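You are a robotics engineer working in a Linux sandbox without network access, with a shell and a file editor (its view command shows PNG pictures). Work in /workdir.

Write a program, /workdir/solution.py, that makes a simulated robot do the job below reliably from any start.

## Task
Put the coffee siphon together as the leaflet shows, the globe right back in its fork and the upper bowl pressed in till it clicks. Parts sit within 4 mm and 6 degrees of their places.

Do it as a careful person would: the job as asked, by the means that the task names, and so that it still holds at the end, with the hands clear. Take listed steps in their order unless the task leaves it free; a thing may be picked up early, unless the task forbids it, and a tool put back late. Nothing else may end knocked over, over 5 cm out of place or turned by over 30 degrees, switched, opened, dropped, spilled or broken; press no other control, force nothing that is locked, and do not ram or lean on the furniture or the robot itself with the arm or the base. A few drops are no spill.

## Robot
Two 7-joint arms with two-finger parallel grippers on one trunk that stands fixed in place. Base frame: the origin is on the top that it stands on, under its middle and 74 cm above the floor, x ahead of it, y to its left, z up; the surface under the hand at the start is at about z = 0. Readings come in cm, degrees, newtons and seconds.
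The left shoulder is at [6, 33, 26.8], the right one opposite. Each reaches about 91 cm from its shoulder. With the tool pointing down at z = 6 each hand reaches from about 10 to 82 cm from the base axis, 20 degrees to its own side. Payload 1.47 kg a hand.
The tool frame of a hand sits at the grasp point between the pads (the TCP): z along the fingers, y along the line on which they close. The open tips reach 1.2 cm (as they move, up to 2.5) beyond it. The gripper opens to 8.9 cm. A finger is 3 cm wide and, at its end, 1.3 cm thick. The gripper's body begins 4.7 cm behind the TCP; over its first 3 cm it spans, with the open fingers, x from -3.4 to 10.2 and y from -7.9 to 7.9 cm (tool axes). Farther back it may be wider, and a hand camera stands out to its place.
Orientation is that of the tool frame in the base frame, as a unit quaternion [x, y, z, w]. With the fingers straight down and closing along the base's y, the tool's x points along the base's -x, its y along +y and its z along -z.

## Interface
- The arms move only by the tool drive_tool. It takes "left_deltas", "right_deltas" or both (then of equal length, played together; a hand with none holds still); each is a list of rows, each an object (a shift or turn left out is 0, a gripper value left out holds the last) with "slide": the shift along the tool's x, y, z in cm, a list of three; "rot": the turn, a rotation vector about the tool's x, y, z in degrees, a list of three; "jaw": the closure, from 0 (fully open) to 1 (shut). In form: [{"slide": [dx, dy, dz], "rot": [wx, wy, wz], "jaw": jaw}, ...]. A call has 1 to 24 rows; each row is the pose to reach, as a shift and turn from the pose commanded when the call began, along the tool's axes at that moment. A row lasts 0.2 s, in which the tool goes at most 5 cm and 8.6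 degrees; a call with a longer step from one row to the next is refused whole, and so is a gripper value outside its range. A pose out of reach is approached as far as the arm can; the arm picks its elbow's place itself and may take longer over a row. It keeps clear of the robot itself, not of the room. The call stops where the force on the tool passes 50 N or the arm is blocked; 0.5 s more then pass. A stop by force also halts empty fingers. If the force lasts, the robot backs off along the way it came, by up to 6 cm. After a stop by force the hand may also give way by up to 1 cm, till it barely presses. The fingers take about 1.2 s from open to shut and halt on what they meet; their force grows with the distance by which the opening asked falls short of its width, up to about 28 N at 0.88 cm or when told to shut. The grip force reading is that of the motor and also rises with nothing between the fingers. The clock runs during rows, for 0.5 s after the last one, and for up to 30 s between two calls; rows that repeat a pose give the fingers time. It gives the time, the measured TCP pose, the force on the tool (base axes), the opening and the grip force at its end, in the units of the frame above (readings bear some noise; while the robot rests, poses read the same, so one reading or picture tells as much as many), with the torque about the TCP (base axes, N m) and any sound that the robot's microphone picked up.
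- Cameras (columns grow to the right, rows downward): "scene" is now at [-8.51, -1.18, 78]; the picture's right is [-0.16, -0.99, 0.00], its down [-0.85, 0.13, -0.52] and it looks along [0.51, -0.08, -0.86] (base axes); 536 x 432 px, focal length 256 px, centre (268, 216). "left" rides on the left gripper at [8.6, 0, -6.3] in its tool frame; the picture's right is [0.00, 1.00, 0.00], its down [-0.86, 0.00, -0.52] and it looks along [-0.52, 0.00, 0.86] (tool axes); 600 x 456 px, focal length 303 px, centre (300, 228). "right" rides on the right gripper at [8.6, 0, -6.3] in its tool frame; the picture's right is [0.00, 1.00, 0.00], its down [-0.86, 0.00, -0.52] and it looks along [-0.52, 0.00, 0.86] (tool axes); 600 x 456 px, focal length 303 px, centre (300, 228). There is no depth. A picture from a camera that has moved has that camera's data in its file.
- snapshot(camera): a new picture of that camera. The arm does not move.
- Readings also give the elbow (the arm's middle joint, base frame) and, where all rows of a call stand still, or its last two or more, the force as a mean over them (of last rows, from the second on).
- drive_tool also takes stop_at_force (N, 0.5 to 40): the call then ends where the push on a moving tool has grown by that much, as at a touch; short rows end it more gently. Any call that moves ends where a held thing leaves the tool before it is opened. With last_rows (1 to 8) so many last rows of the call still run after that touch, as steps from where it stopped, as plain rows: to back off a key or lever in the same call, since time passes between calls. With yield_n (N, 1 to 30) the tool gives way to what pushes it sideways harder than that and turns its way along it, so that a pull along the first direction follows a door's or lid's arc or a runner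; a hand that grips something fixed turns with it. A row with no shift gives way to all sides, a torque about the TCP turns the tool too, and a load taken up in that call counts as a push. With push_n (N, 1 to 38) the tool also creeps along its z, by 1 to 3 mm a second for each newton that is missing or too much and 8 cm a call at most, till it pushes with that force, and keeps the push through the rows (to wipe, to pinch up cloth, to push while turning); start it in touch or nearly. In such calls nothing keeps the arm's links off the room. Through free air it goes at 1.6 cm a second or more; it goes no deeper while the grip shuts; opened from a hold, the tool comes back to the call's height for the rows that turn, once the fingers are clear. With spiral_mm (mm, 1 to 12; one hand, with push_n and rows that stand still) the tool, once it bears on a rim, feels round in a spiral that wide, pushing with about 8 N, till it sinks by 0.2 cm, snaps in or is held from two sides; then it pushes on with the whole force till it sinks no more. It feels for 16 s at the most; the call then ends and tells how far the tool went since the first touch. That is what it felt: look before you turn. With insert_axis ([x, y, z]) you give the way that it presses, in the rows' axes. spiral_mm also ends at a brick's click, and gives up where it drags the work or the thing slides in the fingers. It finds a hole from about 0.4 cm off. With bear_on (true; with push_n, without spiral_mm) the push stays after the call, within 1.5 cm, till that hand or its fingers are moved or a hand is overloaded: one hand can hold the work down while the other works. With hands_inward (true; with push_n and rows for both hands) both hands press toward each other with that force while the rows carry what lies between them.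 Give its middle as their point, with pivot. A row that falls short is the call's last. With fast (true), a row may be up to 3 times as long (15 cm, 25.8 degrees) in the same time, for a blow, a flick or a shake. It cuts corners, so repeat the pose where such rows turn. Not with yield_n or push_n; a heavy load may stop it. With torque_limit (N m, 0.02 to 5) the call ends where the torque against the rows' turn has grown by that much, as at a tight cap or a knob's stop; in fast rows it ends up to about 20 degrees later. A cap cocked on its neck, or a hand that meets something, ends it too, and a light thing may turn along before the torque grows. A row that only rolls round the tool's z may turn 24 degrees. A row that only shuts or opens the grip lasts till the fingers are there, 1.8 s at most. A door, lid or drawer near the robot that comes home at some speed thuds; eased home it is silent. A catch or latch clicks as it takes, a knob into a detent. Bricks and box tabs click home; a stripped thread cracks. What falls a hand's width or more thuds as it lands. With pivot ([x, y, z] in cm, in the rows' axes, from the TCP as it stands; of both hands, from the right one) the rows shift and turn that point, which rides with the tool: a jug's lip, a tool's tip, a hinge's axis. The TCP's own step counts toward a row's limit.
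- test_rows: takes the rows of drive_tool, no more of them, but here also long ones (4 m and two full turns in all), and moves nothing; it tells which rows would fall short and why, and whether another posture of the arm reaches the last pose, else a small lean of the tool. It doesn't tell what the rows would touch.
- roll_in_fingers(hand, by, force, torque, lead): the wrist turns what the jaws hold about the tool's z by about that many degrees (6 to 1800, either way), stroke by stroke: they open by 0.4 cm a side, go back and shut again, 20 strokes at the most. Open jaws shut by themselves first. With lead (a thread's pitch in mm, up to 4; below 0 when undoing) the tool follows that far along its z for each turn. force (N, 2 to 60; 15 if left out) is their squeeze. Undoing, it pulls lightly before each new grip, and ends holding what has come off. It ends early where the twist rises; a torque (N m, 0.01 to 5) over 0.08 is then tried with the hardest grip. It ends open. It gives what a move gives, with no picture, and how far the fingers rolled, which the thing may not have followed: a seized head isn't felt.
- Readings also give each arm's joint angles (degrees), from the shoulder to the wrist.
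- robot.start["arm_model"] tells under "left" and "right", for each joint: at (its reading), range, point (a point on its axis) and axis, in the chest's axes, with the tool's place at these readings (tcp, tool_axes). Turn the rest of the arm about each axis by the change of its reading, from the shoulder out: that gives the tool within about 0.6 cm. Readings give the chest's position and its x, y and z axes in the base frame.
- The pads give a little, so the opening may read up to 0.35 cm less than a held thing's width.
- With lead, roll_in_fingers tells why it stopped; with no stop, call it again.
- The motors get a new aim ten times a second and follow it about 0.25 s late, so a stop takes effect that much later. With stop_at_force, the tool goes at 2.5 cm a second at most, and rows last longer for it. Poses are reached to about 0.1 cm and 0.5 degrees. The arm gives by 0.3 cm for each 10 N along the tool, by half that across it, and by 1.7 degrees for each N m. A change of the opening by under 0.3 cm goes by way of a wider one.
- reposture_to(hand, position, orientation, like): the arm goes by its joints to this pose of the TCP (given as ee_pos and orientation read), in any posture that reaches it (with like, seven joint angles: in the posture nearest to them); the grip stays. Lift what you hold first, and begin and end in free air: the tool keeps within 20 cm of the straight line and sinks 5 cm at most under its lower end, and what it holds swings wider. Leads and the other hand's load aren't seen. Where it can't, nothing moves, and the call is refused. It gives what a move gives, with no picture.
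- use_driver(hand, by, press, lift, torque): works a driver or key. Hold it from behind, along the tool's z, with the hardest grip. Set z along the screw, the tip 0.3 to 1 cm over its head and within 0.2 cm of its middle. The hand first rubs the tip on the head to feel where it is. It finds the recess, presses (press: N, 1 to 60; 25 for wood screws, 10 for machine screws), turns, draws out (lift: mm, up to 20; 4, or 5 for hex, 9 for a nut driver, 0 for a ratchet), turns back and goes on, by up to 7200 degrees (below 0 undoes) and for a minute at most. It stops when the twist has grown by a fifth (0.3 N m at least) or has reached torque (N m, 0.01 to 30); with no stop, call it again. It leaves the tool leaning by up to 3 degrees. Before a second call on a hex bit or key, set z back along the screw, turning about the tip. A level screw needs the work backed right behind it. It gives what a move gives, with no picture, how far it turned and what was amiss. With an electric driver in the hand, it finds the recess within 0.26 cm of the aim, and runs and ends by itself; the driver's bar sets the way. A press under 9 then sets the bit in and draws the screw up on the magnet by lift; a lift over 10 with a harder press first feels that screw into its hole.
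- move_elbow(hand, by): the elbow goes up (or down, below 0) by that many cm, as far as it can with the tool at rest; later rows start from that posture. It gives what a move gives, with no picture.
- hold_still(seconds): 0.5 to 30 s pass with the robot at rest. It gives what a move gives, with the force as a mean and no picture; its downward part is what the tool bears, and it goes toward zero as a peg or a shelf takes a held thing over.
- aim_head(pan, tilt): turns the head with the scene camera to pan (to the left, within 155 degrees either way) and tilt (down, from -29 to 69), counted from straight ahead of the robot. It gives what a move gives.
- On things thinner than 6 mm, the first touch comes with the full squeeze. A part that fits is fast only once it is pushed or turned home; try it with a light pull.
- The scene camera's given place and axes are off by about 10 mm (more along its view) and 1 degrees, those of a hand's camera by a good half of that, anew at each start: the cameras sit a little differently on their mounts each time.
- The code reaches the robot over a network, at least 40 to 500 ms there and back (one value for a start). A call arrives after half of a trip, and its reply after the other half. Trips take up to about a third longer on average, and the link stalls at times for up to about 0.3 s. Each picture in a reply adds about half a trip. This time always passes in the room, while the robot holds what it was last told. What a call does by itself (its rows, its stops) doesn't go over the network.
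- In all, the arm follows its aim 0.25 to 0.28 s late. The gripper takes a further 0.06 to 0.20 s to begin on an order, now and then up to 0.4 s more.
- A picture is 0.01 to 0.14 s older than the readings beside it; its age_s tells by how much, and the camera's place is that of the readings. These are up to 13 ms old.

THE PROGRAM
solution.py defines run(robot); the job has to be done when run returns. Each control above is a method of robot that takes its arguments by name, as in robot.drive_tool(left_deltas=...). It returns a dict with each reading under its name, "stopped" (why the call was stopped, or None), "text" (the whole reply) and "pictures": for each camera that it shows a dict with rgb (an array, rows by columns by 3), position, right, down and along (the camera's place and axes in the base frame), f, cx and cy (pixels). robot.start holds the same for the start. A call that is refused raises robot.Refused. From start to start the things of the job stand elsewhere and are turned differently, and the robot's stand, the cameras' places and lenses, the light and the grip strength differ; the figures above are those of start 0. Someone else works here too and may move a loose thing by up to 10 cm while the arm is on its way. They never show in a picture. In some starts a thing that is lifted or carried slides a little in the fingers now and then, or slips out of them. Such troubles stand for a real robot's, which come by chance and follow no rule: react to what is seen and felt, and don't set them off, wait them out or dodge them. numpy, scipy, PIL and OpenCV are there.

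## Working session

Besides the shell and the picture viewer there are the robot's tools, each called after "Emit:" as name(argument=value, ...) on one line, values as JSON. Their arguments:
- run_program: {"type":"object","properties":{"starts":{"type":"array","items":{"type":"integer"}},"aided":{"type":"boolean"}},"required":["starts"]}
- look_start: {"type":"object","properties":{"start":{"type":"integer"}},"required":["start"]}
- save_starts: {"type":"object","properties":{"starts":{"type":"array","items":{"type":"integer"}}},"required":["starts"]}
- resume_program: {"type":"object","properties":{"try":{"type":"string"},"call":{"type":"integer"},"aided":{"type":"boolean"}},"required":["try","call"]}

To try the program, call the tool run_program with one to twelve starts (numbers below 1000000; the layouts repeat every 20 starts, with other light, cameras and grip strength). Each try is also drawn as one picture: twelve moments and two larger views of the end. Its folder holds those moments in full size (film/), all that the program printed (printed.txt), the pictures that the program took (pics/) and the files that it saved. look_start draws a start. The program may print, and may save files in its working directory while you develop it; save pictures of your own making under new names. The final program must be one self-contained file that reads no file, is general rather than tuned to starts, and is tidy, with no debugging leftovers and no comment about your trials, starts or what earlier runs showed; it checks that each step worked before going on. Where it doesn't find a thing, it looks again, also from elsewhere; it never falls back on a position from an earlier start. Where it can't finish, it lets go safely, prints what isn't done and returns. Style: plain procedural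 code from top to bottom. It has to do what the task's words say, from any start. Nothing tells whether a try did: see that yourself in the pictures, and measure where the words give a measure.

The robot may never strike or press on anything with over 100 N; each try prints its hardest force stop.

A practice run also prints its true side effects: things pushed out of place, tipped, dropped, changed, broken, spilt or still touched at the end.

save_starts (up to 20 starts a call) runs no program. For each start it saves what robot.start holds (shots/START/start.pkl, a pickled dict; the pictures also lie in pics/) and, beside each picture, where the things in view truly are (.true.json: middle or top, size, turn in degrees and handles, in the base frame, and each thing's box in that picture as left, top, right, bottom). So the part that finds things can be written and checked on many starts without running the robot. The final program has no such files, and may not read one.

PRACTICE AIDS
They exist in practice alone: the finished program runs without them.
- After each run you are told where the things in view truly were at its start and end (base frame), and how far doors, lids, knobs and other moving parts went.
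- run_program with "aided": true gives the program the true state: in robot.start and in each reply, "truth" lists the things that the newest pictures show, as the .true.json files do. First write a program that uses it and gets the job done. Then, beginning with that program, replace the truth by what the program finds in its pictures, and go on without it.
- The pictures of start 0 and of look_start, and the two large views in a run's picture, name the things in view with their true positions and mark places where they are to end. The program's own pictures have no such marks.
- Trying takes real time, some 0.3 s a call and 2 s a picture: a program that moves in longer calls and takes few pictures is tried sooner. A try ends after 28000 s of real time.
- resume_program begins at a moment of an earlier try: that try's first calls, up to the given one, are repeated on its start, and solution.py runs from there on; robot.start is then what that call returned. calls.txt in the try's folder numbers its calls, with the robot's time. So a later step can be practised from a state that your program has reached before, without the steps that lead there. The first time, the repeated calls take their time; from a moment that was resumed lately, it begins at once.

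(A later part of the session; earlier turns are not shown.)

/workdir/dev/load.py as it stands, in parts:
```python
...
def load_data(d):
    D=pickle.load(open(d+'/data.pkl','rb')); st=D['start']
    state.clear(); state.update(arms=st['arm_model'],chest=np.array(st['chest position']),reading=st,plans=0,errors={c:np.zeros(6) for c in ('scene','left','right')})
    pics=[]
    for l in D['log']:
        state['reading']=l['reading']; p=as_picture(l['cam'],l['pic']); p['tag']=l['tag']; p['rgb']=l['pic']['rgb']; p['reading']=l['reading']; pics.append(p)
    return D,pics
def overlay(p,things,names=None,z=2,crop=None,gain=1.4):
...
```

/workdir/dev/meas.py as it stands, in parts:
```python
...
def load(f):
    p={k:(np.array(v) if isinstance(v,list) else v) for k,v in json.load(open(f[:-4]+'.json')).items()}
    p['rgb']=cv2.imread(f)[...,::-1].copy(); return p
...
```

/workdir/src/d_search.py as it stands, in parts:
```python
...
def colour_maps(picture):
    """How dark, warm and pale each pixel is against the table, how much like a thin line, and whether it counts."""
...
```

```bash
cd /workdir && cat dev/load.py dev/t_det.py dev/mkref.py dev/truth.py dev/names.py dev/t_plan.py dev/rp.py; cat dev/r_data.py; cat runs/014_start17/printed.txt | cut -c1-220
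```

```text
import sys,glob,pickle,json,time
sys.path.insert(0,'/workdir/dev')
for _f in sorted(glob.glob('/workdir/src/[a-z]_*.py')): exec(compile(open(_f).read(),_f,'exec'))
np.set_printoptions(precision=2, suppress=True, linewidth=170)
def start_of(s): return pickle.load(open(f'/workdir/shots/{s}/start.pkl','rb'))
def truth_of(s):
    T={}
    for c in ['scene','left','right']:
        for t in json.load(open(f'/workdir/shots/{s%20}/pics/000_{c}.true.json'))['things']: T[t['name']]=t
    return T
exec(open('/workdir/dev/truth.py').read())
from mont import mont
def load_data(d):
    D=pickle.load(open(d+'/data.pkl','rb')); st=D['start']
    state.clear(); state.update(arms=st['arm_model'],chest=np.array(st['chest position']),reading=st,plans=0,errors={c:np.zeros(6) for c in ('scene','left','right')})
    pics=[]
    for l in D['log']:
        state['reading']=l['reading']; p=as_picture(l['cam'],l['pic']); p['tag']=l['tag']; p['rgb']=l['pic']['rgb']; p['reading']=l['reading']; pics.append(p)
    return D,pics
def overlay(p,things,names=None,z=2,crop=None,gain=1.4):
    im=cv2.resize(np.clip(p['rgb'][...,::-1]*float(gain),0,255).astype('uint8'),None,fx=z,fy=z,interpolation=cv2.INTER_CUBIC); allp=[]
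    for n in names or things:
        i=contours([p],n,things)[0]; px=project(p,apply(things[n],SHAPES[n]['edges'][i,0]))[0]
        for u,v in (px+.5)*z-.5: cv2.circle(im,(int(round(u)),int(round(v))),1 if z>2 else 0,(0,0,255) if z>2 else (0,255,255),-1)
    if crop:
        c=(project(p,np.array([crop[0]]))[0][0]*z).astype(int); h=crop[1]
        im=cv2.copyMakeBorder(im,h,h,h,h,cv2.BORDER_CONSTANT); c=np.clip(c,0,[600*z,456*z]); im=im[c[1]:c[1]+2*h,c[0]:c[0]+2*h]
    return im

def load_log(d):
    L=pickle.load(open(d+'/log.pkl','rb'))
    for l in L: l['pic']['image']=cv2.GaussianBlur(l['pic']['rgb'].astype('float32'),(0,0),.6)
    state['errors']=dict(L[-1]['errors']); return L
exec(open('/workdir/dev/load.py').read())
REF=pickle.load(open('dev/ref.pkl','rb'))
def perr(n,A,B):
    d=np.linalg.norm(centre_of(n,A)-centre_of(n,B)); a=angle_between(A[:3,0],B[:3,0]) if n in FIXTURES else angle_between(A[:3,2],B[:3,2]); return d,(min(a,180-a) if n=='rest' else a)
_fit=fit; LOGF=[]
def fit(pics,th,loose,*a):
    r=_fit(pics,th,loose,*a); n=list(loose)[0]; LOGF.append((r[1][n][0],r[0][n])); return r
for L in map(int,sys.argv[1:]) if sys.argv[1:] else range(20):
    D,pics=load_data(REF[L]['dir']); pics=pics[:7]; th=REF[L]['things']; out=f'{L:2d}'; t=time.time(); state['things']={}
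    for n in ('stand','rest','leaflet','burner','globe','lid','bowl','rod'):
        LOGF.clear(); ok=find(pics,n,cameras=tuple(CAMERA_SLACK) if n in('stand','rest') else ())
        out+=f' |{n[:3]} '
        if n not in th: out+=f'{ok} {max([s for s,T in LOGF],default=0):.2f}'; continue
        E=[perr(n,T,th[n]) for s,T in LOGF]; good=[s for (s,T),e in zip(LOGF,E) if e[0]<1.5 and e[1]<10]; bad=[s for (s,T),e in zip(LOGF,E) if not(e[0]<1.5 and e[1]<10)]
        out+=f'{max(good,default=0):.2f}/{max(bad,default=0):.2f} '+(f'{perr(n,state["things"][n],th[n])[0]:.1f}' if ok else 'MISS')
    print(out,f'{time.time()-t:.0f}s',flush=True)
exec(open('/workdir/dev/load.py').read())
import os
REF={}
for d in sorted(glob.glob('runs/0[01][089]_start*')):
    if not os.path.exists(d+'/data.pkl'): continue
    s=int(d.split('start')[1]); D,pics=load_data(d); pics=[p for p in pics if p['tag']=='survey']
    T=true_things(D['truth'],s%20)
    cams=('scene','left','right')
    big=[n for n in ('stand','rest') if n in T]
    th,sup=fit(pics,T,{n:on_table(n,T[n]) for n in big},(10,8,6,4,3,2),cams)
    th,sup=fit(pics,th,{n:on_table(n,th[n]) for n in th if n!='leaflet'},(6,5,4,3,2,2),cams)
    if 'leaflet' in th:
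        th,s2=fit(pics,th,{'leaflet':on_table('leaflet',th['leaflet'])}); sup.update(s2)
    REF[s%20]=dict(dir=d,things=th,errors=dict(state['errors']),truth=T,sup=sup)
    print(s,' '.join(f"{n}:{np.linalg.norm(th[n][:3,3]-T[n][:3,3]):.2f}/{sup[n][0]:.2f}" for n in sorted(th)),flush=True)
pickle.dump(REF,open('dev/ref.pkl','wb'))
NAMES={'siphon stand':'stand','spirit burner':'burner','glass globe':'globe','filter rod':'rod','siphon lid':'lid','upper bowl':'bowl','leaflet':'leaflet','wooden bowl rest':'rest'}
BOWL_AZ={0:116,1:116,2:-55,3:56,4:102,5:-130,6:-139,7:141,8:-118,9:14,10:-31,11:138,12:109,13:147,14:54,15:33,16:43,17:-78,18:32,19:30}
def true_things(T,layout=None):
    out={}
    for n,t in T.items():
        n=NAMES[n]; x,y,z=t['centre']; h=t['size'][2]; P=shift(x,y,round(z-h/2,1) if n=='rod' else 0)
        if n=='stand': P=P@turn(z=t['yaw']-90)@shift(2.02)
        elif n=='leaflet': P=P@turn(z=t['yaw']-90)
        elif n=='rest': P=P@turn(z=t['yaw'])
        elif n=='bowl': P=shift(x,y,z)@turn(z=BOWL_AZ.get(layout,0))@turn(y=t['tilt'])@shift(z=-9.75)
        out[n]=P
    return out
NAMES={'siphon stand': 'stand', 'spirit burner': 'burner', 'glass globe': 'globe', 'filter rod': 'rod', 'siphon lid': 'lid', 'upper bowl': 'bowl', 'leaflet': 'leaflet', 'wooden bowl rest': 'rest'}
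BOWL_XY={0: [24.9, -5.0], 1: [33.1, -4.4], 2: [56.8, -2.8], 3: [33.6, -0.8], 4: [22.8, -5.8], 5: [28.7, -6.8], 6: [38.5, -1.2], 7: [25.3, -7.9], 8: [22.0, 6.9], 9: [25.1, 5.4], 10: [44.8, -17.2], 11: [20.8, -6.9], 12: [46.3, 6.2], 13: [26.1, 5.0], 14: [34.6, 4.1], 15: [13.9, -7.9], 16: [53.8, 4.2], 17: [52.3, 0.5], 18: [54.7, 3.2], 19: [37.9, 0.0]}
exec(open('/workdir/dev/load.py').read())
REF=pickle.load(open('dev/ref.pkl','rb'))
def setup(L):
    D,pics=load_data(REF[L]['dir']); state['things']=dict(REF[L]['things']); state['reading']=pics[0]['reading']; state['errors']=dict(REF[L]['errors']); return D,pics
def tilt_of(h): return np.degrees(np.arctan2(-h['pose'][0,2],-h['pose'][2,2]))
if __name__=='__main__':
  for L in map(int,sys.argv[1:]) if sys.argv[1:] else range(20):
    setup(L); out=f'{L:2d}'
    for n in PARTS:
        t=time.time(); P=direct_plans(n,state['things'][n])
        out+=f" | {n} "+(f"{P[0][1][0]} t{tilt_of(P[0][2]):.0f} c{P[0][0]:.1f} n{len(P)}" if P else 'NONE')+f" {time.time()-t:.0f}s"
        state['things'][n]=seat(n)
    print(out,flush=True)
def file_pic(path):
    j=json.load(open(path+'.json')); rgb=cv2.imread(path+'.png')[...,::-1].copy()
    pose=shift(*j['position']); pose[:3,:3]=Rotation.from_matrix(np.array([j['right'],j['down'],j['along']]).T).as_matrix()
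    return dict(camera=path.split('_')[-1],pose=pose,f=j['f'],centre=np.array([j['cx'],j['cy']])-.5,rgb=rgb,image=cv2.GaussianBlur(rgb.astype('float32'),(0,0),.6),hiding=np.zeros((0,4)))
import pickle,time
def shot(cam,tag):
    rest()
    r=call('snapshot',camera=cam); p=r['pictures'][cam]; TR.append(r)
    LOG.append(dict(cam=cam,tag=tag,pic=p,reading={k:v for k,v in state['reading'].items() if k not in('pictures','text')}))
LOG=[];TR=[];CLOSE=False
def run(robot):
    np.set_printoptions(precision=2,suppress=True,linewidth=170)
    st=robot.start
    state.update(robot=robot,arms=st['arm_model'],chest=np.array(st['chest position']),reading=st,plans=0,things={'unseen':np.eye(4)})
    state['aim']={h:tool_pose(h) for h in HANDS}
    for h in HANDS: glide(h,shift(z=44-tool_pose(h)[2,3])@tool_pose(h),step=4)
    for h in HANDS: park(h)
    call('aim_head',pan=0,tilt=62)
    shot('scene','survey')
    for h in HANDS:
        sd=1 if h=='left' else -1
        for (x,y),lean,bear,roll in [((50,0),15,135,90),((42,20),12,60,180),((22,0),20,45,260)]:
            t=time.time()
            ok=go_to_one_of(h,view_poses((x,sd*y,0),54,[lean],[sd*bear],[90+sd*(roll+d) for d in(-20,0,20)]))
            if ok: shot(h,"survey")
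            else: print("NOVIEW",h,x,y)
        park(h)
    T={}
    for r in [st]+TR:
        for t in r['truth']: T[t['name']]=t
    state['things']=th=true_things(T)
    b=T['upper bowl']['centre']; th.pop('bowl')
    if CLOSE:
      for h in HANDS:
        for n,z,away,lean in [('stand',10,28,35),('stand',10,28,50),('bowl',2.5,24,25),('globe',8,22,45),('burner',2,20,45),('lid',1,20,45),('rod',2,26,45)]:
            c=np.array(b) if n=='bowl' else th[n][:3,3]+[0,0,z]
            b0=np.random.uniform(0,360)
            for k in range(4):
                P=view_poses(c,away,[lean],[b0+90*k+d for d in(-25,0,25)],range(0,360,45))
                P=P[P[:,2,3]>12]
                if go_to_one_of(h,P): shot(h,n); break
        park(h)
    pickle.dump(dict(log=LOG,truth=T,start={k:v for k,v in st.items() if k!='pictures'}),open('data.pkl','wb'))
[72] CHECKPOINT 39 burner [52.3, 0.5, 2.5]
[72] take burner right cost 5.2 tilt 42 width 7.6 2 burner err [-0.04  0.02 -0.  ] tilt 0.0/0
[87]  seen {'burner': (0.6007844861748283, 118)} [ 0.05  0.03 -0.   -0.    0.    0.  ] burner err [ 0.01  0.05 -0.  ] tilt 0.0/0
[91]   w 7.59 gf 0.0 F [0.2, -0.8, -0.5] M [0.04, -0.01, 0.01] lag [-0.04  0.04 -0.05  0.02 -0.05 -0.12] stop None
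[92]  seen {'burner': (0.6106605365789944, 233)} [ 0.01  0.01 -0.   -0.   -0.   -0.  ] burner err [ 0.02  0.05 -0.  ] tilt 0.0/0
[96]   w 7.59 gf 0.1 F [0.5, 0.9, 0.5] M [0.0, -0.01, -0.01] lag [-0.05 -0.01 -0.09  0.02 -0.05 -0.12] stop None
[96]  dq [-2.31 -0.46  2.61  0.01 -1.08 -1.08  0.39]
[98]  shut w 4.88 gf 26.8 F [0.7, 0.0, 1.1] M [-0.01, 0.01, 0.0] lag [-0.06  0.01 -0.11  0.08 -0.04  0.03] stop None []
[105]  lifted w 4.84 gf 25.8 F [-0.6, -0.6, -1.6] M [0.02, 0.01, -0.03] lag [-0.06  0.02 -0.12 -0.03 -0.14 -0.  ] stop None []
[107] put burner cost 2.2 spin 270 2
[110]  there w 4.84 gf 26.2 F [-0.6, -0.4, -0.6] M [0.02, 0.0, 0.03] lag [ 0.03 -0.03  0.01  0.07  0.28 -0.09] stop None []
[136]  held {'burner': (0.6586851498393684, 187), 'stand': (0.7027668245275887, 1219)} slip [-0.21  0.03 -0.07 -0.01  0.    0.01] burner err [ 0.1   0.06 -0.06] tilt 7.2/5 [-0.04 -0.03  0.02 -0.   -0.    0.11]
[141]  before w 4.84 gf 25.7 F [0.3, -0.1, 0.6] M [0.01, -0.02, 0.0] lag [-0.09 -0.09  0.04  0.07 -0.22  0.15] stop None []
[144]  held {'burner': (0.7534225373717675, 114), 'stand': (0.710423926510098, 719)} slip [ 0.    0.   -0.07 -0.   -0.01  0.  ] burner err [ 0.07  0.01 -0.  ] tilt 7.2/5 [ 0.08 -0.07  0.01 -0.    0.   -0.03]
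[149]  down w 4.84 gf 26.3 F [-0.2, 0.1, 0.0] M [0.01, -0.03, -0.01] lag [ 0.  0.  0.  0.  0. -0.] stop stopped in row 7 (right hand): the force on the to [] [ 0.07  0.04  0.12  0.06 -0.21  0.13]
[149]  dq [-0.38 -0.01  0.34 -0.22 -0.13  0.38  0.1 ]
[153]  open w 5.74 gf 0.0 F [-0.2, -0.1, 0.1] M [0.01, 0.01, 0.04] lag [ 0.04  0.03 -0.04  0.08  0.34 -0.17] stop None []
[157]  out w 5.74 gf 0.0 F [0.2, -0.5, 0.3] M [0.0, 0.0, 0.04] lag [ 0.02 -0.1  -0.08  0.   -0.    0.  ] stop None []
[160]  result {'burner': (0.7479159849722038, 153)} [ 0.02  0.04 -0.07  0.52  0.38 -0.  ] burner err [ 0.08 -0.02 -0.04] tilt 0.6/0 [33.4, -15.9, 3.7]
[175] CHECKPOINT 91 globe [52.3, 0.5, 2.5]
[175] take globe right cost 1.6 tilt -0 width 7.52 2 globe err [-0.03 -0.01  0.01] tilt 0.0/0
[188]  seen {'globe': (0.7088470235018625, 196)} [ 0.06  0.03  0.   -0.    0.   -0.  ] globe err [0.03 0.02 0.01] tilt 0.0/0
[193]   w 7.56 gf 0.0 F [-0.1, 0.3, 0.3] M [-0.02, -0.01, 0.01] lag [-0.05  0.14 -0.02 -0.11  0.11 -0.  ] stop None
[195]  seen {'globe': (0.714445550680014, 401)} [ 0.01  0.    0.   -0.   -0.    0.  ] globe err [0.04 0.02 0.01] tilt 0.0/0
[198]   w 7.56 gf 0.1 F [0.8, -0.1, 0.4] M [0.01, -0.01, 0.01] lag [ 0.01  0.02 -0.01 -0.11  0.11 -0.  ] stop None
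[198]  dq [-6.13  0.11  6.16 -0.14  0.02  0.03  0.04]
[200]  shut w 4.98 gf 26.9 F [0.9, 0.3, 0.7] M [-0.02, -0.02, 0.02] lag [ 0.01  0.02 -0.03 -0.11  0.11 -0.  ] stop None []
[207]  lifted w 0.0 gf 18.6 F [0.2, -0.2, -0.4] M [-0.03, 0.0, -0.02] lag [ 0.    0.   -0.01  0.   -0.   -0.  ] stop None []
[208] put globe cost 0.7 spin 315 3
[215]  there w 0.0 gf 18.7 F [-0.4, 0.1, 0.0] M [0.01, 0.0, -0.02] lag [-0.01 -0.03  0.01  0.33 -0.05 -0.04] stop None []
[242]  held {'globe': (0.14017616526701734, 439), 'stand': (0.7458454802813761, 1475)} slip [-0.17  0.   -0.03 -0.    0.67  0.  ] globe err [-13.36  10.74   9.09] tilt 0.7/102 [-0.01  0.07 -0.01 -0.   -0.   -0.08]
[248]  before w 0.0 gf 18.2 F [-0.6, 0.0, 0.0] M [-0.01, -0.01, 0.0] lag [ 0.04 -0.04  0.04  0.09 -0.32  0.02] stop None []
[252]  held {'globe': (0.17719991796668777, 275), 'stand': (0.7891436240171327, 973)} slip [ 0.15  0.   -0.17 -0.01 -0.66  0.  ] globe err [-14.96   3.49   8.97] tilt 0.4/102 [ 0.03 -0.02  0.01 -0.   -0.   -0.07]
[256]  down w 0.0 gf 18.3 F [0.4, -0.5, 0.6] M [0.01, 0.0, -0.03] lag [ 0.01  0.03  0.08  0.1   0.35 -0.05] stop None [] [ 0.01  0.03  0.48  0.1   0.35 -0.05]
[256]  dq [-0.57 -0.19  0.63  0.65  0.37 -0.84 -0.19]
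[260]  open w 5.77 gf 0.0 F [0.6, 0.2, -0.8] M [0.01, 0.03, -0.03] lag [ 0.02  0.05  0.08 -0.16  0.03 -0.16] stop None []
[264]  out w 5.77 gf 0.0 F [0.1, -0.3, -0.1] M [0.0, 0.01, -0.01] lag [ 0.    0.04  0.04 -0.   -0.    0.11] stop None []
[267]  result {'globe': (0.17133947951453038, 367)} [-0.19 -0.04 -0.16  0.34  0.52  0.  ] globe err [-14.81   3.32   8.68] tilt 0.6/102 [48.3, -19.4, 3.6]
[283] CHECKPOINT 143 bowl [52.3, 0.5, 2.5]
[283] take bowl right cost 1.9 tilt 75 width 8.44 2 bowl err [-0.05  0.15  0.01] tilt 78.9/79
[298]  seen {'bowl': (0.6958801114180092, 192)} [ 0.01 -0.05 -0.07 -0.59 -0.28  0.12] bowl err [-0.02  0.23  0.03] tilt 78.6/79
[303]   w 8.45 gf 0.1 F [0.7, 0.2, 0.6] M [0.0, 0.0, 0.0] lag [-0.01 -0.07 -0.04  0.19 -0.16  0.15] stop None
[305]  seen {'bowl': (0.7053200641780524, 358)} [ 0.    0.03  0.    0.2   0.03 -0.04] bowl err [-0.02  0.23  0.02] tilt 78.6/79
[308]   w 8.45 gf 0.1 F [0.6, -1.3, -0.4] M [0.01, -0.01, -0.01] lag [-0.02 -0.03  0.01  0.18 -0.02 -0.05] stop None
[308]  dq [ 1.68 -0.05 -1.68 -0.52  0.99  0.46 -0.89]
[310]  shut w 5.93 gf 27.7 F [0.1, -0.4, -0.1] M [0.01, 0.02, 0.02] lag [-0.01 -0.01 -0.01  0.18 -0.02 -0.05] stop None []
[317]  lifted w 5.93 gf 27.4 F [-0.8, 0.7, -1.1] M [-0.02, -0.02, -0.01] lag [ 0.15 -0.08 -0.09  0.2  -0.18 -0.05] stop None []
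[319] put bowl cost 0.7 spin 30 3
[325]  there w 5.89 gf 26.6 F [0.1, -0.5, -0.6] M [-0.05, -0.04, 0.0] lag [ 0.05 -0.06  0.03 -0.04  0.14  0.05] stop None []
[346]  held {'bowl': (0.7116066041706604, 551), 'globe': (0.21004979309177002, 321)} slip [ 0.07  0.   -0.12  0.01  1.07 -0.02] bowl err [-0.   -0.03 -0.09] tilt 1.3/1 [-0.   -0.03 -0.17  0.    0.   -0.  ]
[357]  before w 5.89 gf 26.6 F [0.1, 0.0, -1.1] M [-0.01, 0.0, 0.01] lag [ 0.   -0.    0.06 -0.09 -0.1   0.09] stop None []
[361]  held {'bowl': (0.824458677933888, 119), 'globe': (0.4828547872141407, 80)} slip [-0.12 -0.03  0.09  0.01  0.54 -0.01] bowl err [ 0.01  0.02 -0.17] tilt 1.0/1 [-0.   -0.08  0.19  0.    0.   -0.  ]
[367]  down w 5.89 gf 26.5 F [0.8, 0.0, -1.7] M [0.01, -0.01, -0.02] lag [ 0.05 -0.04  0.01 -0.18 -0.14  0.23] stop None [] [ 0.43 -0.04  0.13 -0.18 -0.14  0.23]
[367]  dq [-0.48 -0.81  0.09  0.6   0.44 -1.66 -0.08]
[368]   press w 5.89 gf 26.5 F [-0.1, 0.6, -0.1] M [0.0, -0.01, -0.01] lag [-0.03 -0.05  0.   -0.18 -0.14  0.23] stop None [] -0.5668804854752594
[369]   press w 5.89 gf 26.2 F [-0.2, -0.8, -0.9] M [0.04, 0.0, -0.02] lag [-0.02 -0.02  0.02 -0.06 -0.12  0.13] stop None [] -0.7868804854752582
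[370]   press w 5.89 gf 26.8 F [0.3, -0.2, -1.3] M [-0.02, -0.01, 0.0] lag [-0.04 -0.04  0.01 -0.18 -0.14  0.23] stop None [] -0.966880485475258
[371]   press w 5.89 gf 26.1 F [0.0, 0.6, -0.3] M [0.02, -0.01, -0.01] lag [-0.02 -0.05  0.   -0.22 -0.09  0.18] stop None [] -1.1768804854752588
[372]   press w 5.89 gf 26.7 F [0.3, 0.8, -1.4] M [-0.01, 0.01, 0.0] lag [-0.03 -0.01  0.02 -0.22 -0.09  0.18] stop None [] -1.376880485475258
[374]   press w 5.89 gf 26.4 F [-0.1, -0.5, 2.9] M [0.02, -0.05, -0.01] lag [-0.2   0.01 -0.04 -0.11 -0.19  0.17] stop None [] -1.3968804854752577
[375]   press w 5.89 gf 26.6 F [-2.5, -1.1, 12.1] M [-0.1, -0.17, -0.01] lag [-0.38  0.   -0.1  -0.12 -0.33  0.27] stop None [] -1.4068804854752592
[376]   press w 5.89 gf 26.6 F [-1.4, -1.0, 16.7] M [-0.12, -0.22, -0.01] lag [-0.57 -0.02 -0.17 -0.09 -0.55  0.53] stop None [] -1.4068804854752592
[377]   press w 5.89 gf 26.6 F [-3.6, -0.1, 21.4] M [-0.17, -0.21, 0.0] lag [-0.76 -0.02 -0.23 -0.11 -0.45  0.66] stop None [] -1.4068804854752592
[378]   press w 5.89 gf 26.8 F [-3.4, -0.5, 25.3] M [-0.24, -0.17, -0.02] lag [-0.94 -0.02 -0.29 -0.01 -0.69  0.75] stop None [] -1.4168804854752608
[382]  open w 6.6 gf 0.0 F [0.7, 0.1, 0.5] M [-0.02, 0.0, 0.0] lag [-0.93 -0.   -0.31 -0.12 -0.58  0.75] stop None []
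[386]  out w 6.6 gf 0.1 F [1.2, -0.8, 0.7] M [0.03, -0.04, -0.02] lag [ 0.05 -0.13  0.06 -0.    0.   -0.  ] stop None []
[390]  result {'bowl': (0.44186249226480495, 149)} [ 0.16  0.16 -0.06 -0.93  0.48  0.  ] bowl err [-0.63 -1.76  1.62] tilt 1.2/14 [34.0, -14.0, 16.3]
[399] CHECKPOINT 203 rod [34.0, -14.0, 16.3]
[399] take rod right cost 1.2 tilt -0 width 3.9000000000000004 2 rod err [-0.05  0.06 -0.05] tilt 0.0/0
[416]  seen {'rod': (0.6855704652507756, 74)} [ 0.02  0.04  0.    0.    0.   -0.  ] rod err [-0.03  0.09 -0.05] tilt 0.0/0
[420]   w 3.92 gf 0.0 F [0.4, -0.6, -0.1] M [-0.02, 0.05, -0.03] lag [-0.06 -0.   -0.09  0.11 -0.04  0.13] stop None
[422]  seen {'rod': (0.7229370530209372, 150)} [ 0.01 -0.    0.    0.    0.    0.  ] rod err [-0.02  0.09 -0.05] tilt 0.0/0
[425]   w 3.92 gf 0.1 F [-0.7, -0.1, 0.2] M [-0.01, 0.03, 0.01] lag [-0.11 -0.02  0.04  0.11 -0.04  0.13] stop None
[425]  dq [-5.31  3.37  4.09  0.28  4.14 -1.58 -3.38]
[427]  shut w 1.24 gf 28.4 F [-0.3, 1.1, -0.3] M [0.02, -0.01, -0.01] lag [-0.1  -0.01  0.02  0.11 -0.04  0.13] stop None []
[434]  lifted w 1.24 gf 28.0 F [0.2, -0.5, -0.8] M [0.0, 0.0, -0.04] lag [-0.08 -0.01  0.01  0.11 -0.04  0.13] stop None []
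[435] put rod cost 0.4 spin 15 3
[440]  there w 1.24 gf 28.1 F [-0.2, 0.7, -0.3] M [0.01, 0.03, 0.02] lag [-0.05  0.04 -0.01  0.09  0.03 -0.  ] stop None []
[468]  held {'rod': (0.6157464738739666, 250), 'bowl': (0.21043306179647997, 554)} slip [ 0.07  0.01 -0.04 -0.04  0.21  0.  ] rod err [ 0.02 -0.06 -0.11] tilt 1.3/1 [ 0.2 -0.1  0.2  0.   0.  -0. ]
[482]  before w 1.24 gf 28.0 F [0.2, -0.2, 0.3] M [0.01, 0.03, 0.02] lag [ 0.  0.  0. -0.  0.  0.] stop stopped in row 6 (right hand): the force on the to []
[486]  held {'rod': (0.7237395886820001, 82), 'bowl': (0.24780954803864627, 188)} slip [-0.02  0.02 -0.06  0.01  0.08  0.  ] rod err [ 0.03 -0.07 -0.09] tilt 1.2/1 [-0.06 -0.12 -0.02  0.    0.    0.  ]
[489]  down w 1.24 gf 27.8 F [-0.4, 0.0, 1.4] M [0.0, 0.02, -0.02] lag [ 0.  0.  0. -0. -0.  0.] stop stopped in row 2 (right hand): the force on the to [] [ 0.08 -0.01 -4.55  0.12  0.07  0.32]
[489]  dq [-1.22  3.47  3.06 -8.53  3.79  5.61 -2.3 ]
[492]  open w 2.03 gf 0.1 F [-0.3, 0.4, -0.3] M [-0.04, -0.02, -0.01] lag [-0.08  0.    0.02  0.08 -0.08 -0.  ] stop None []
[496]  out w 2.03 gf 0.0 F [0.3, -1.1, 0.4] M [-0.02, 0.0, -0.02] lag [ 0.01  0.03  0.11 -0.   -0.   -0.  ] stop None []
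[500]  result {'rod': (0.29888440964735735, 64)} [-0.   -0.01 -0.01 -0.21  0.76 -0.  ] rod err [ 2.19 -2.13 -1.62] tilt 1.9/30 [31.4, -13.4, 22.3]
[505] CHECKPOINT 256 lid [34.0, -14.2, 16.3]
[505] take lid right cost 1.5 tilt -0 width 4.38 2 lid err [ 0.03 -0.01 -0.05] tilt 0.0/0
[520]  seen {'lid': (0.8015029995883842, 107)} [ 0.04 -0.01  0.   -0.   -0.   -0.  ] lid err [ 0.07 -0.02 -0.05] tilt 0.0/0
[524]   w 4.36 gf 0.1 F [0.2, 0.5, -0.3] M [0.01, -0.05, 0.01] lag [-0.04 -0.03  0.03  0.3  -0.17  0.26] stop None
[526]  seen {'lid': (0.7947245649715384, 216)} [ 0.01 -0.    0.   -0.   -0.   -0.  ] lid err [ 0.09 -0.02 -0.05] tilt 0.0/0
[529]   w 4.36 gf 0.1 F [-0.1, -0.1, 0.5] M [-0.02, 0.01, 0.02] lag [-0.15  0.02 -0.02  0.2  -0.11  0.26] stop None
[529]  dq [-2.83  0.08  2.72 -0.35 -2.13  0.33  1.51]
[531]  shut w 1.88 gf 28.1 F [-0.1, 0.2, 0.3] M [-0.01, -0.01, 0.01] lag [-0.14  0.01  0.01  0.2  -0.11  0.26] stop None []
[538]  lifted w 1.88 gf 27.9 F [-0.1, 0.1, 0.3] M [-0.01, 0.0, -0.01] lag [-0.2   0.09  0.02  0.2  -0.11  0.26] stop None []
[539] put lid cost 0.4 spin 30 3
[545]  there w 1.88 gf 27.7 F [0.7, 0.1, -0.4] M [0.01, 0.0, 0.03] lag [-0.06  0.   -0.05 -0.15  0.14 -0.15] stop None []
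[564]  held {'lid': (0.6830599777662796, 255), 'bowl': (0.25559242833762724, 610)} slip [-0.   -0.06  0.21  0.02  0.   -0.  ] lid err [0.01 0.04 0.15] tilt 1.0/2 [ 0.24  0.07  0.03 -0.    0.   -0.  ]
[567]  before w 1.88 gf 27.9 F [-0.2, 0.5, 0.5] M [-0.01, -0.01, 0.02] lag [-0.09  0.07 -0.02 -0.27  0.2  -0.15] stop None []
[571]  held {'lid': (0.6188317237838248, 162), 'bowl': (0.31117642516346034, 390)} slip [-0.04  0.01  0.02 -0.01 -0.    0.  ] lid err [-0.01  0.    0.18] tilt 1.0/2 [ 0.16  0.   -0.11 -0.    0.   -0.  ]
[576]  down w 1.88 gf 27.5 F [0.2, 0.3, -0.2] M [0.0, -0.02, 0.02] lag [-0.05  0.13  0.06 -0.16  0.14 -0.15] stop None [] [-0.04  0.14  0.46 -0.16  0.14 -0.15]
[576]  dq [-2.34  0.45  1.95  1.07  1.09 -1.66 -0.95]
[580]  open w 2.55 gf 0.0 F [0.4, 0.0, 0.1] M [0.0, -0.01, -0.02] lag [-0.02  0.14  0.04 -0.08 -0.34 -0.08] stop None []
[583]  out w 2.55 gf 0.1 F [0.7, 0.1, 0.8] M [-0.03, -0.03, 0.0] lag [ 0.    0.1  -0.03 -0.03  0.16 -0.07] stop None []
[587]  result {'lid': (0.416490199751129, 232)} [ 0.12  0.21 -0.4  -4.14  0.42 -0.  ] lid err [0.06 0.13 0.5 ] tilt 4.9/14 [33.2, -15.0, 27.8]
```

View /workdir/start0/pics/000_scene.png

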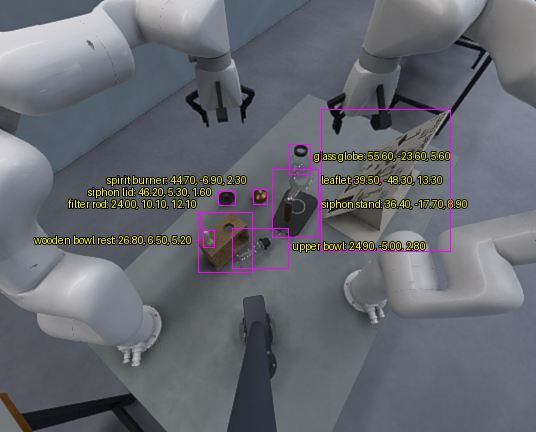

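```bash
cd /workdir && cat dev/mont.py && cat > /tmp/v.py <<'E'
exec(open('/workdir/dev/load.py').read())
REF=pickle.load(open('dev/ref.pkl','rb'))
ims=[]
for L in (0,3,7,18):
    D,pics=load_data(REF[L]['dir']); state['errors']=dict(REF[L]['errors'])
    for k in (0,2,4,5,6) if L in (0,3) else (0,1,2,3,5):
        ims.append(cv2.resize(overlay(pics[k],REF[L]['things'],z=1),(300,228),interpolation=cv2.INTER_AREA))
cv2.imwrite('/tmp/m.png',np.vstack([np.hstack(ims[i:i+5]) for i in range(0,20,5)]))
for L in range(20):
    T=REF[L]['things'].get('leaflet')
    print(L, None if T is None else (T[:2,3], round(np.degrees(np.arctan2(T[1,0],T[0,0]))), REF[L]['sup']['leaflet']))
E
python3 /tmp/v.py
```

```text
import cv2,sys,numpy as np
def mont(ims,cols=2,out='/tmp/m.png'):
    h=max(i.shape[0] for i in ims); w=max(i.shape[1] for i in ims); rows=-(-len(ims)//cols)
    M=np.zeros((rows*h,cols*w,3),'uint8')
    for k,i in enumerate(ims): M[k//cols*h:k//cols*h+i.shape[0],k%cols*w:k%cols*w+i.shape[1]]=i
    cv2.imwrite(out,M)
if __name__=='__main__':
    a=sys.argv[1:]; flip='-f' in a; a=[x for x in a if x!='-f']; cols=int(a[0])
    ims=[]
    for f in a[1:]:
        im=cv2.imread(f)
        if flip: im=im[::-1,::-1].copy()
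        cv2.putText(im,f.split('/')[-1],(3,14),0,0.45,(0,255,255),1); ims.append(im)
    mont(ims,cols)
0 (array([ 39.59, -48.47]), 43, (np.float64(0.6918600916580047), 2272))
1 (array([ 46.11, -59.42]), 43, (np.float64(0.6549399294740466), 1129))
2 (array([ 44.31, -52.45]), 47, (np.float64(0.62062066292636), 2053))
3 (array([ 38.88, -55.64]), 42, (np.float64(0.5192305443584367), 1536))
4 (array([ 45.96, -56.97]), 34, (np.float64(0.640455024561823), 2651))
5 (array([ 44.2 , -52.79]), 42, (np.float64(0.5771204490196039), 2326))
6 (array([ 41.27, -53.51]), 57, (np.float64(0.6061262313885122), 2554))
7 (array([48.71, 14.05]), 175, (np.float64(0.4416153590285718), 5794))
8 (array([ 38.88, -53.19]), 36, (np.float64(0.5521441822508136), 2819))
9 (array([ 48.11, -59.14]), 31, (np.float64(0.5631786708789726), 2527))
10 (array([ 40.61, -50.69]), 39, (np.float64(0.5427345971952583), 2661))
11 (array([ 41.28, -56.26]), 59, (np.float64(0.5756712079873583), 2248))
12 (array([ 34.62, -54.1 ]), 50, (np.float64(0.6289651945110131), 2128))
13 (array([ 30.31, -58.2 ]), 46, (np.float64(0.592078922151102), 1292))
14 (array([ 34.47, -54.72]), 48, (np.float64(0.6070735452923445), 2502))
15 (array([ 36.6 , -53.03]), 42, (np.float64(0.6608167655109533), 2069))
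16 (array([ 35.04, -52.83]), 45, (np.float64(0.6240112154782806), 2117))
17 (array([ 38.21, -56.79]), 44, (np.float64(0.5231736462402025), 1492))
18 None
19 None
```

View /tmp/m.png

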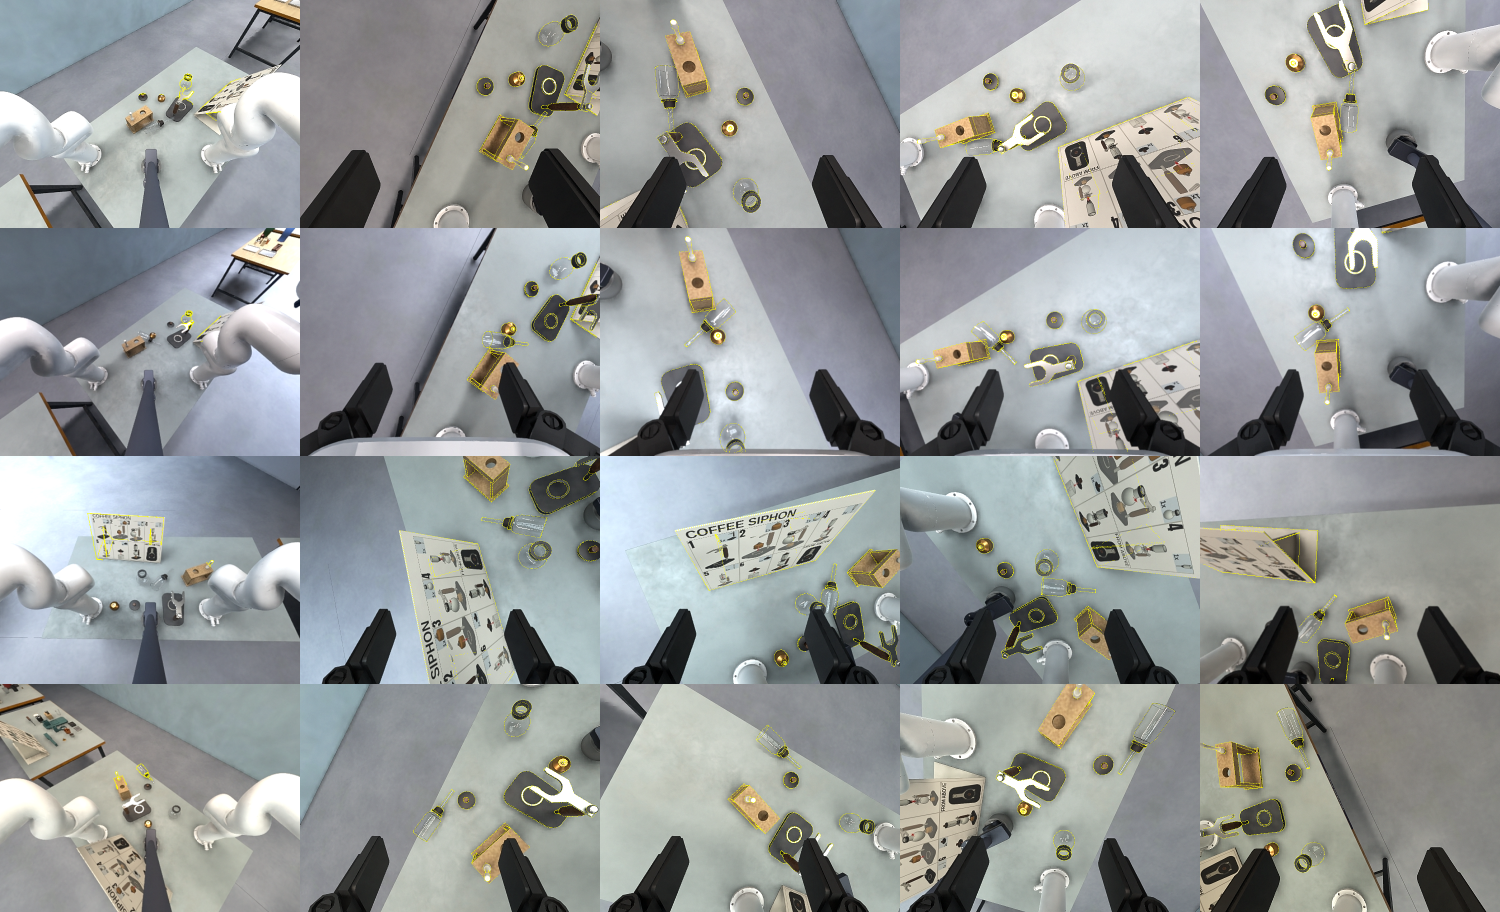

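```bash
cd /workdir && cat > /tmp/v.py <<'E'
exec(open('/workdir/dev/load.py').read())
REF=pickle.load(open('dev/ref.pkl','rb'))
ims=[]
for L in (0,3,7,19):
    D,pics=load_data(REF[L]['dir']); state['errors']=dict(REF[L]['errors'])
    for k in (0,2,4,5,6) if L in (0,3) else (0,1,2,3,5):
        m,c=colour_maps(pics[k]); im=pics[k]['rgb'][...,::-1]*1.0
        im[...,2]=np.maximum(im[...,2],255*m[PALE]); im[...,0]*=(1-m[PALE]); im*= (0.5+0.5*c)[...,None]
        ims.append(cv2.resize(im.astype('uint8'),(300,228),interpolation=cv2.INTER_AREA))
cv2.imwrite('/tmp/m.png',np.vstack([np.hstack(ims[i:i+5]) for i in range(0,20,5)]))
E
python3 /tmp/v.py
```

```text
(no output)
```

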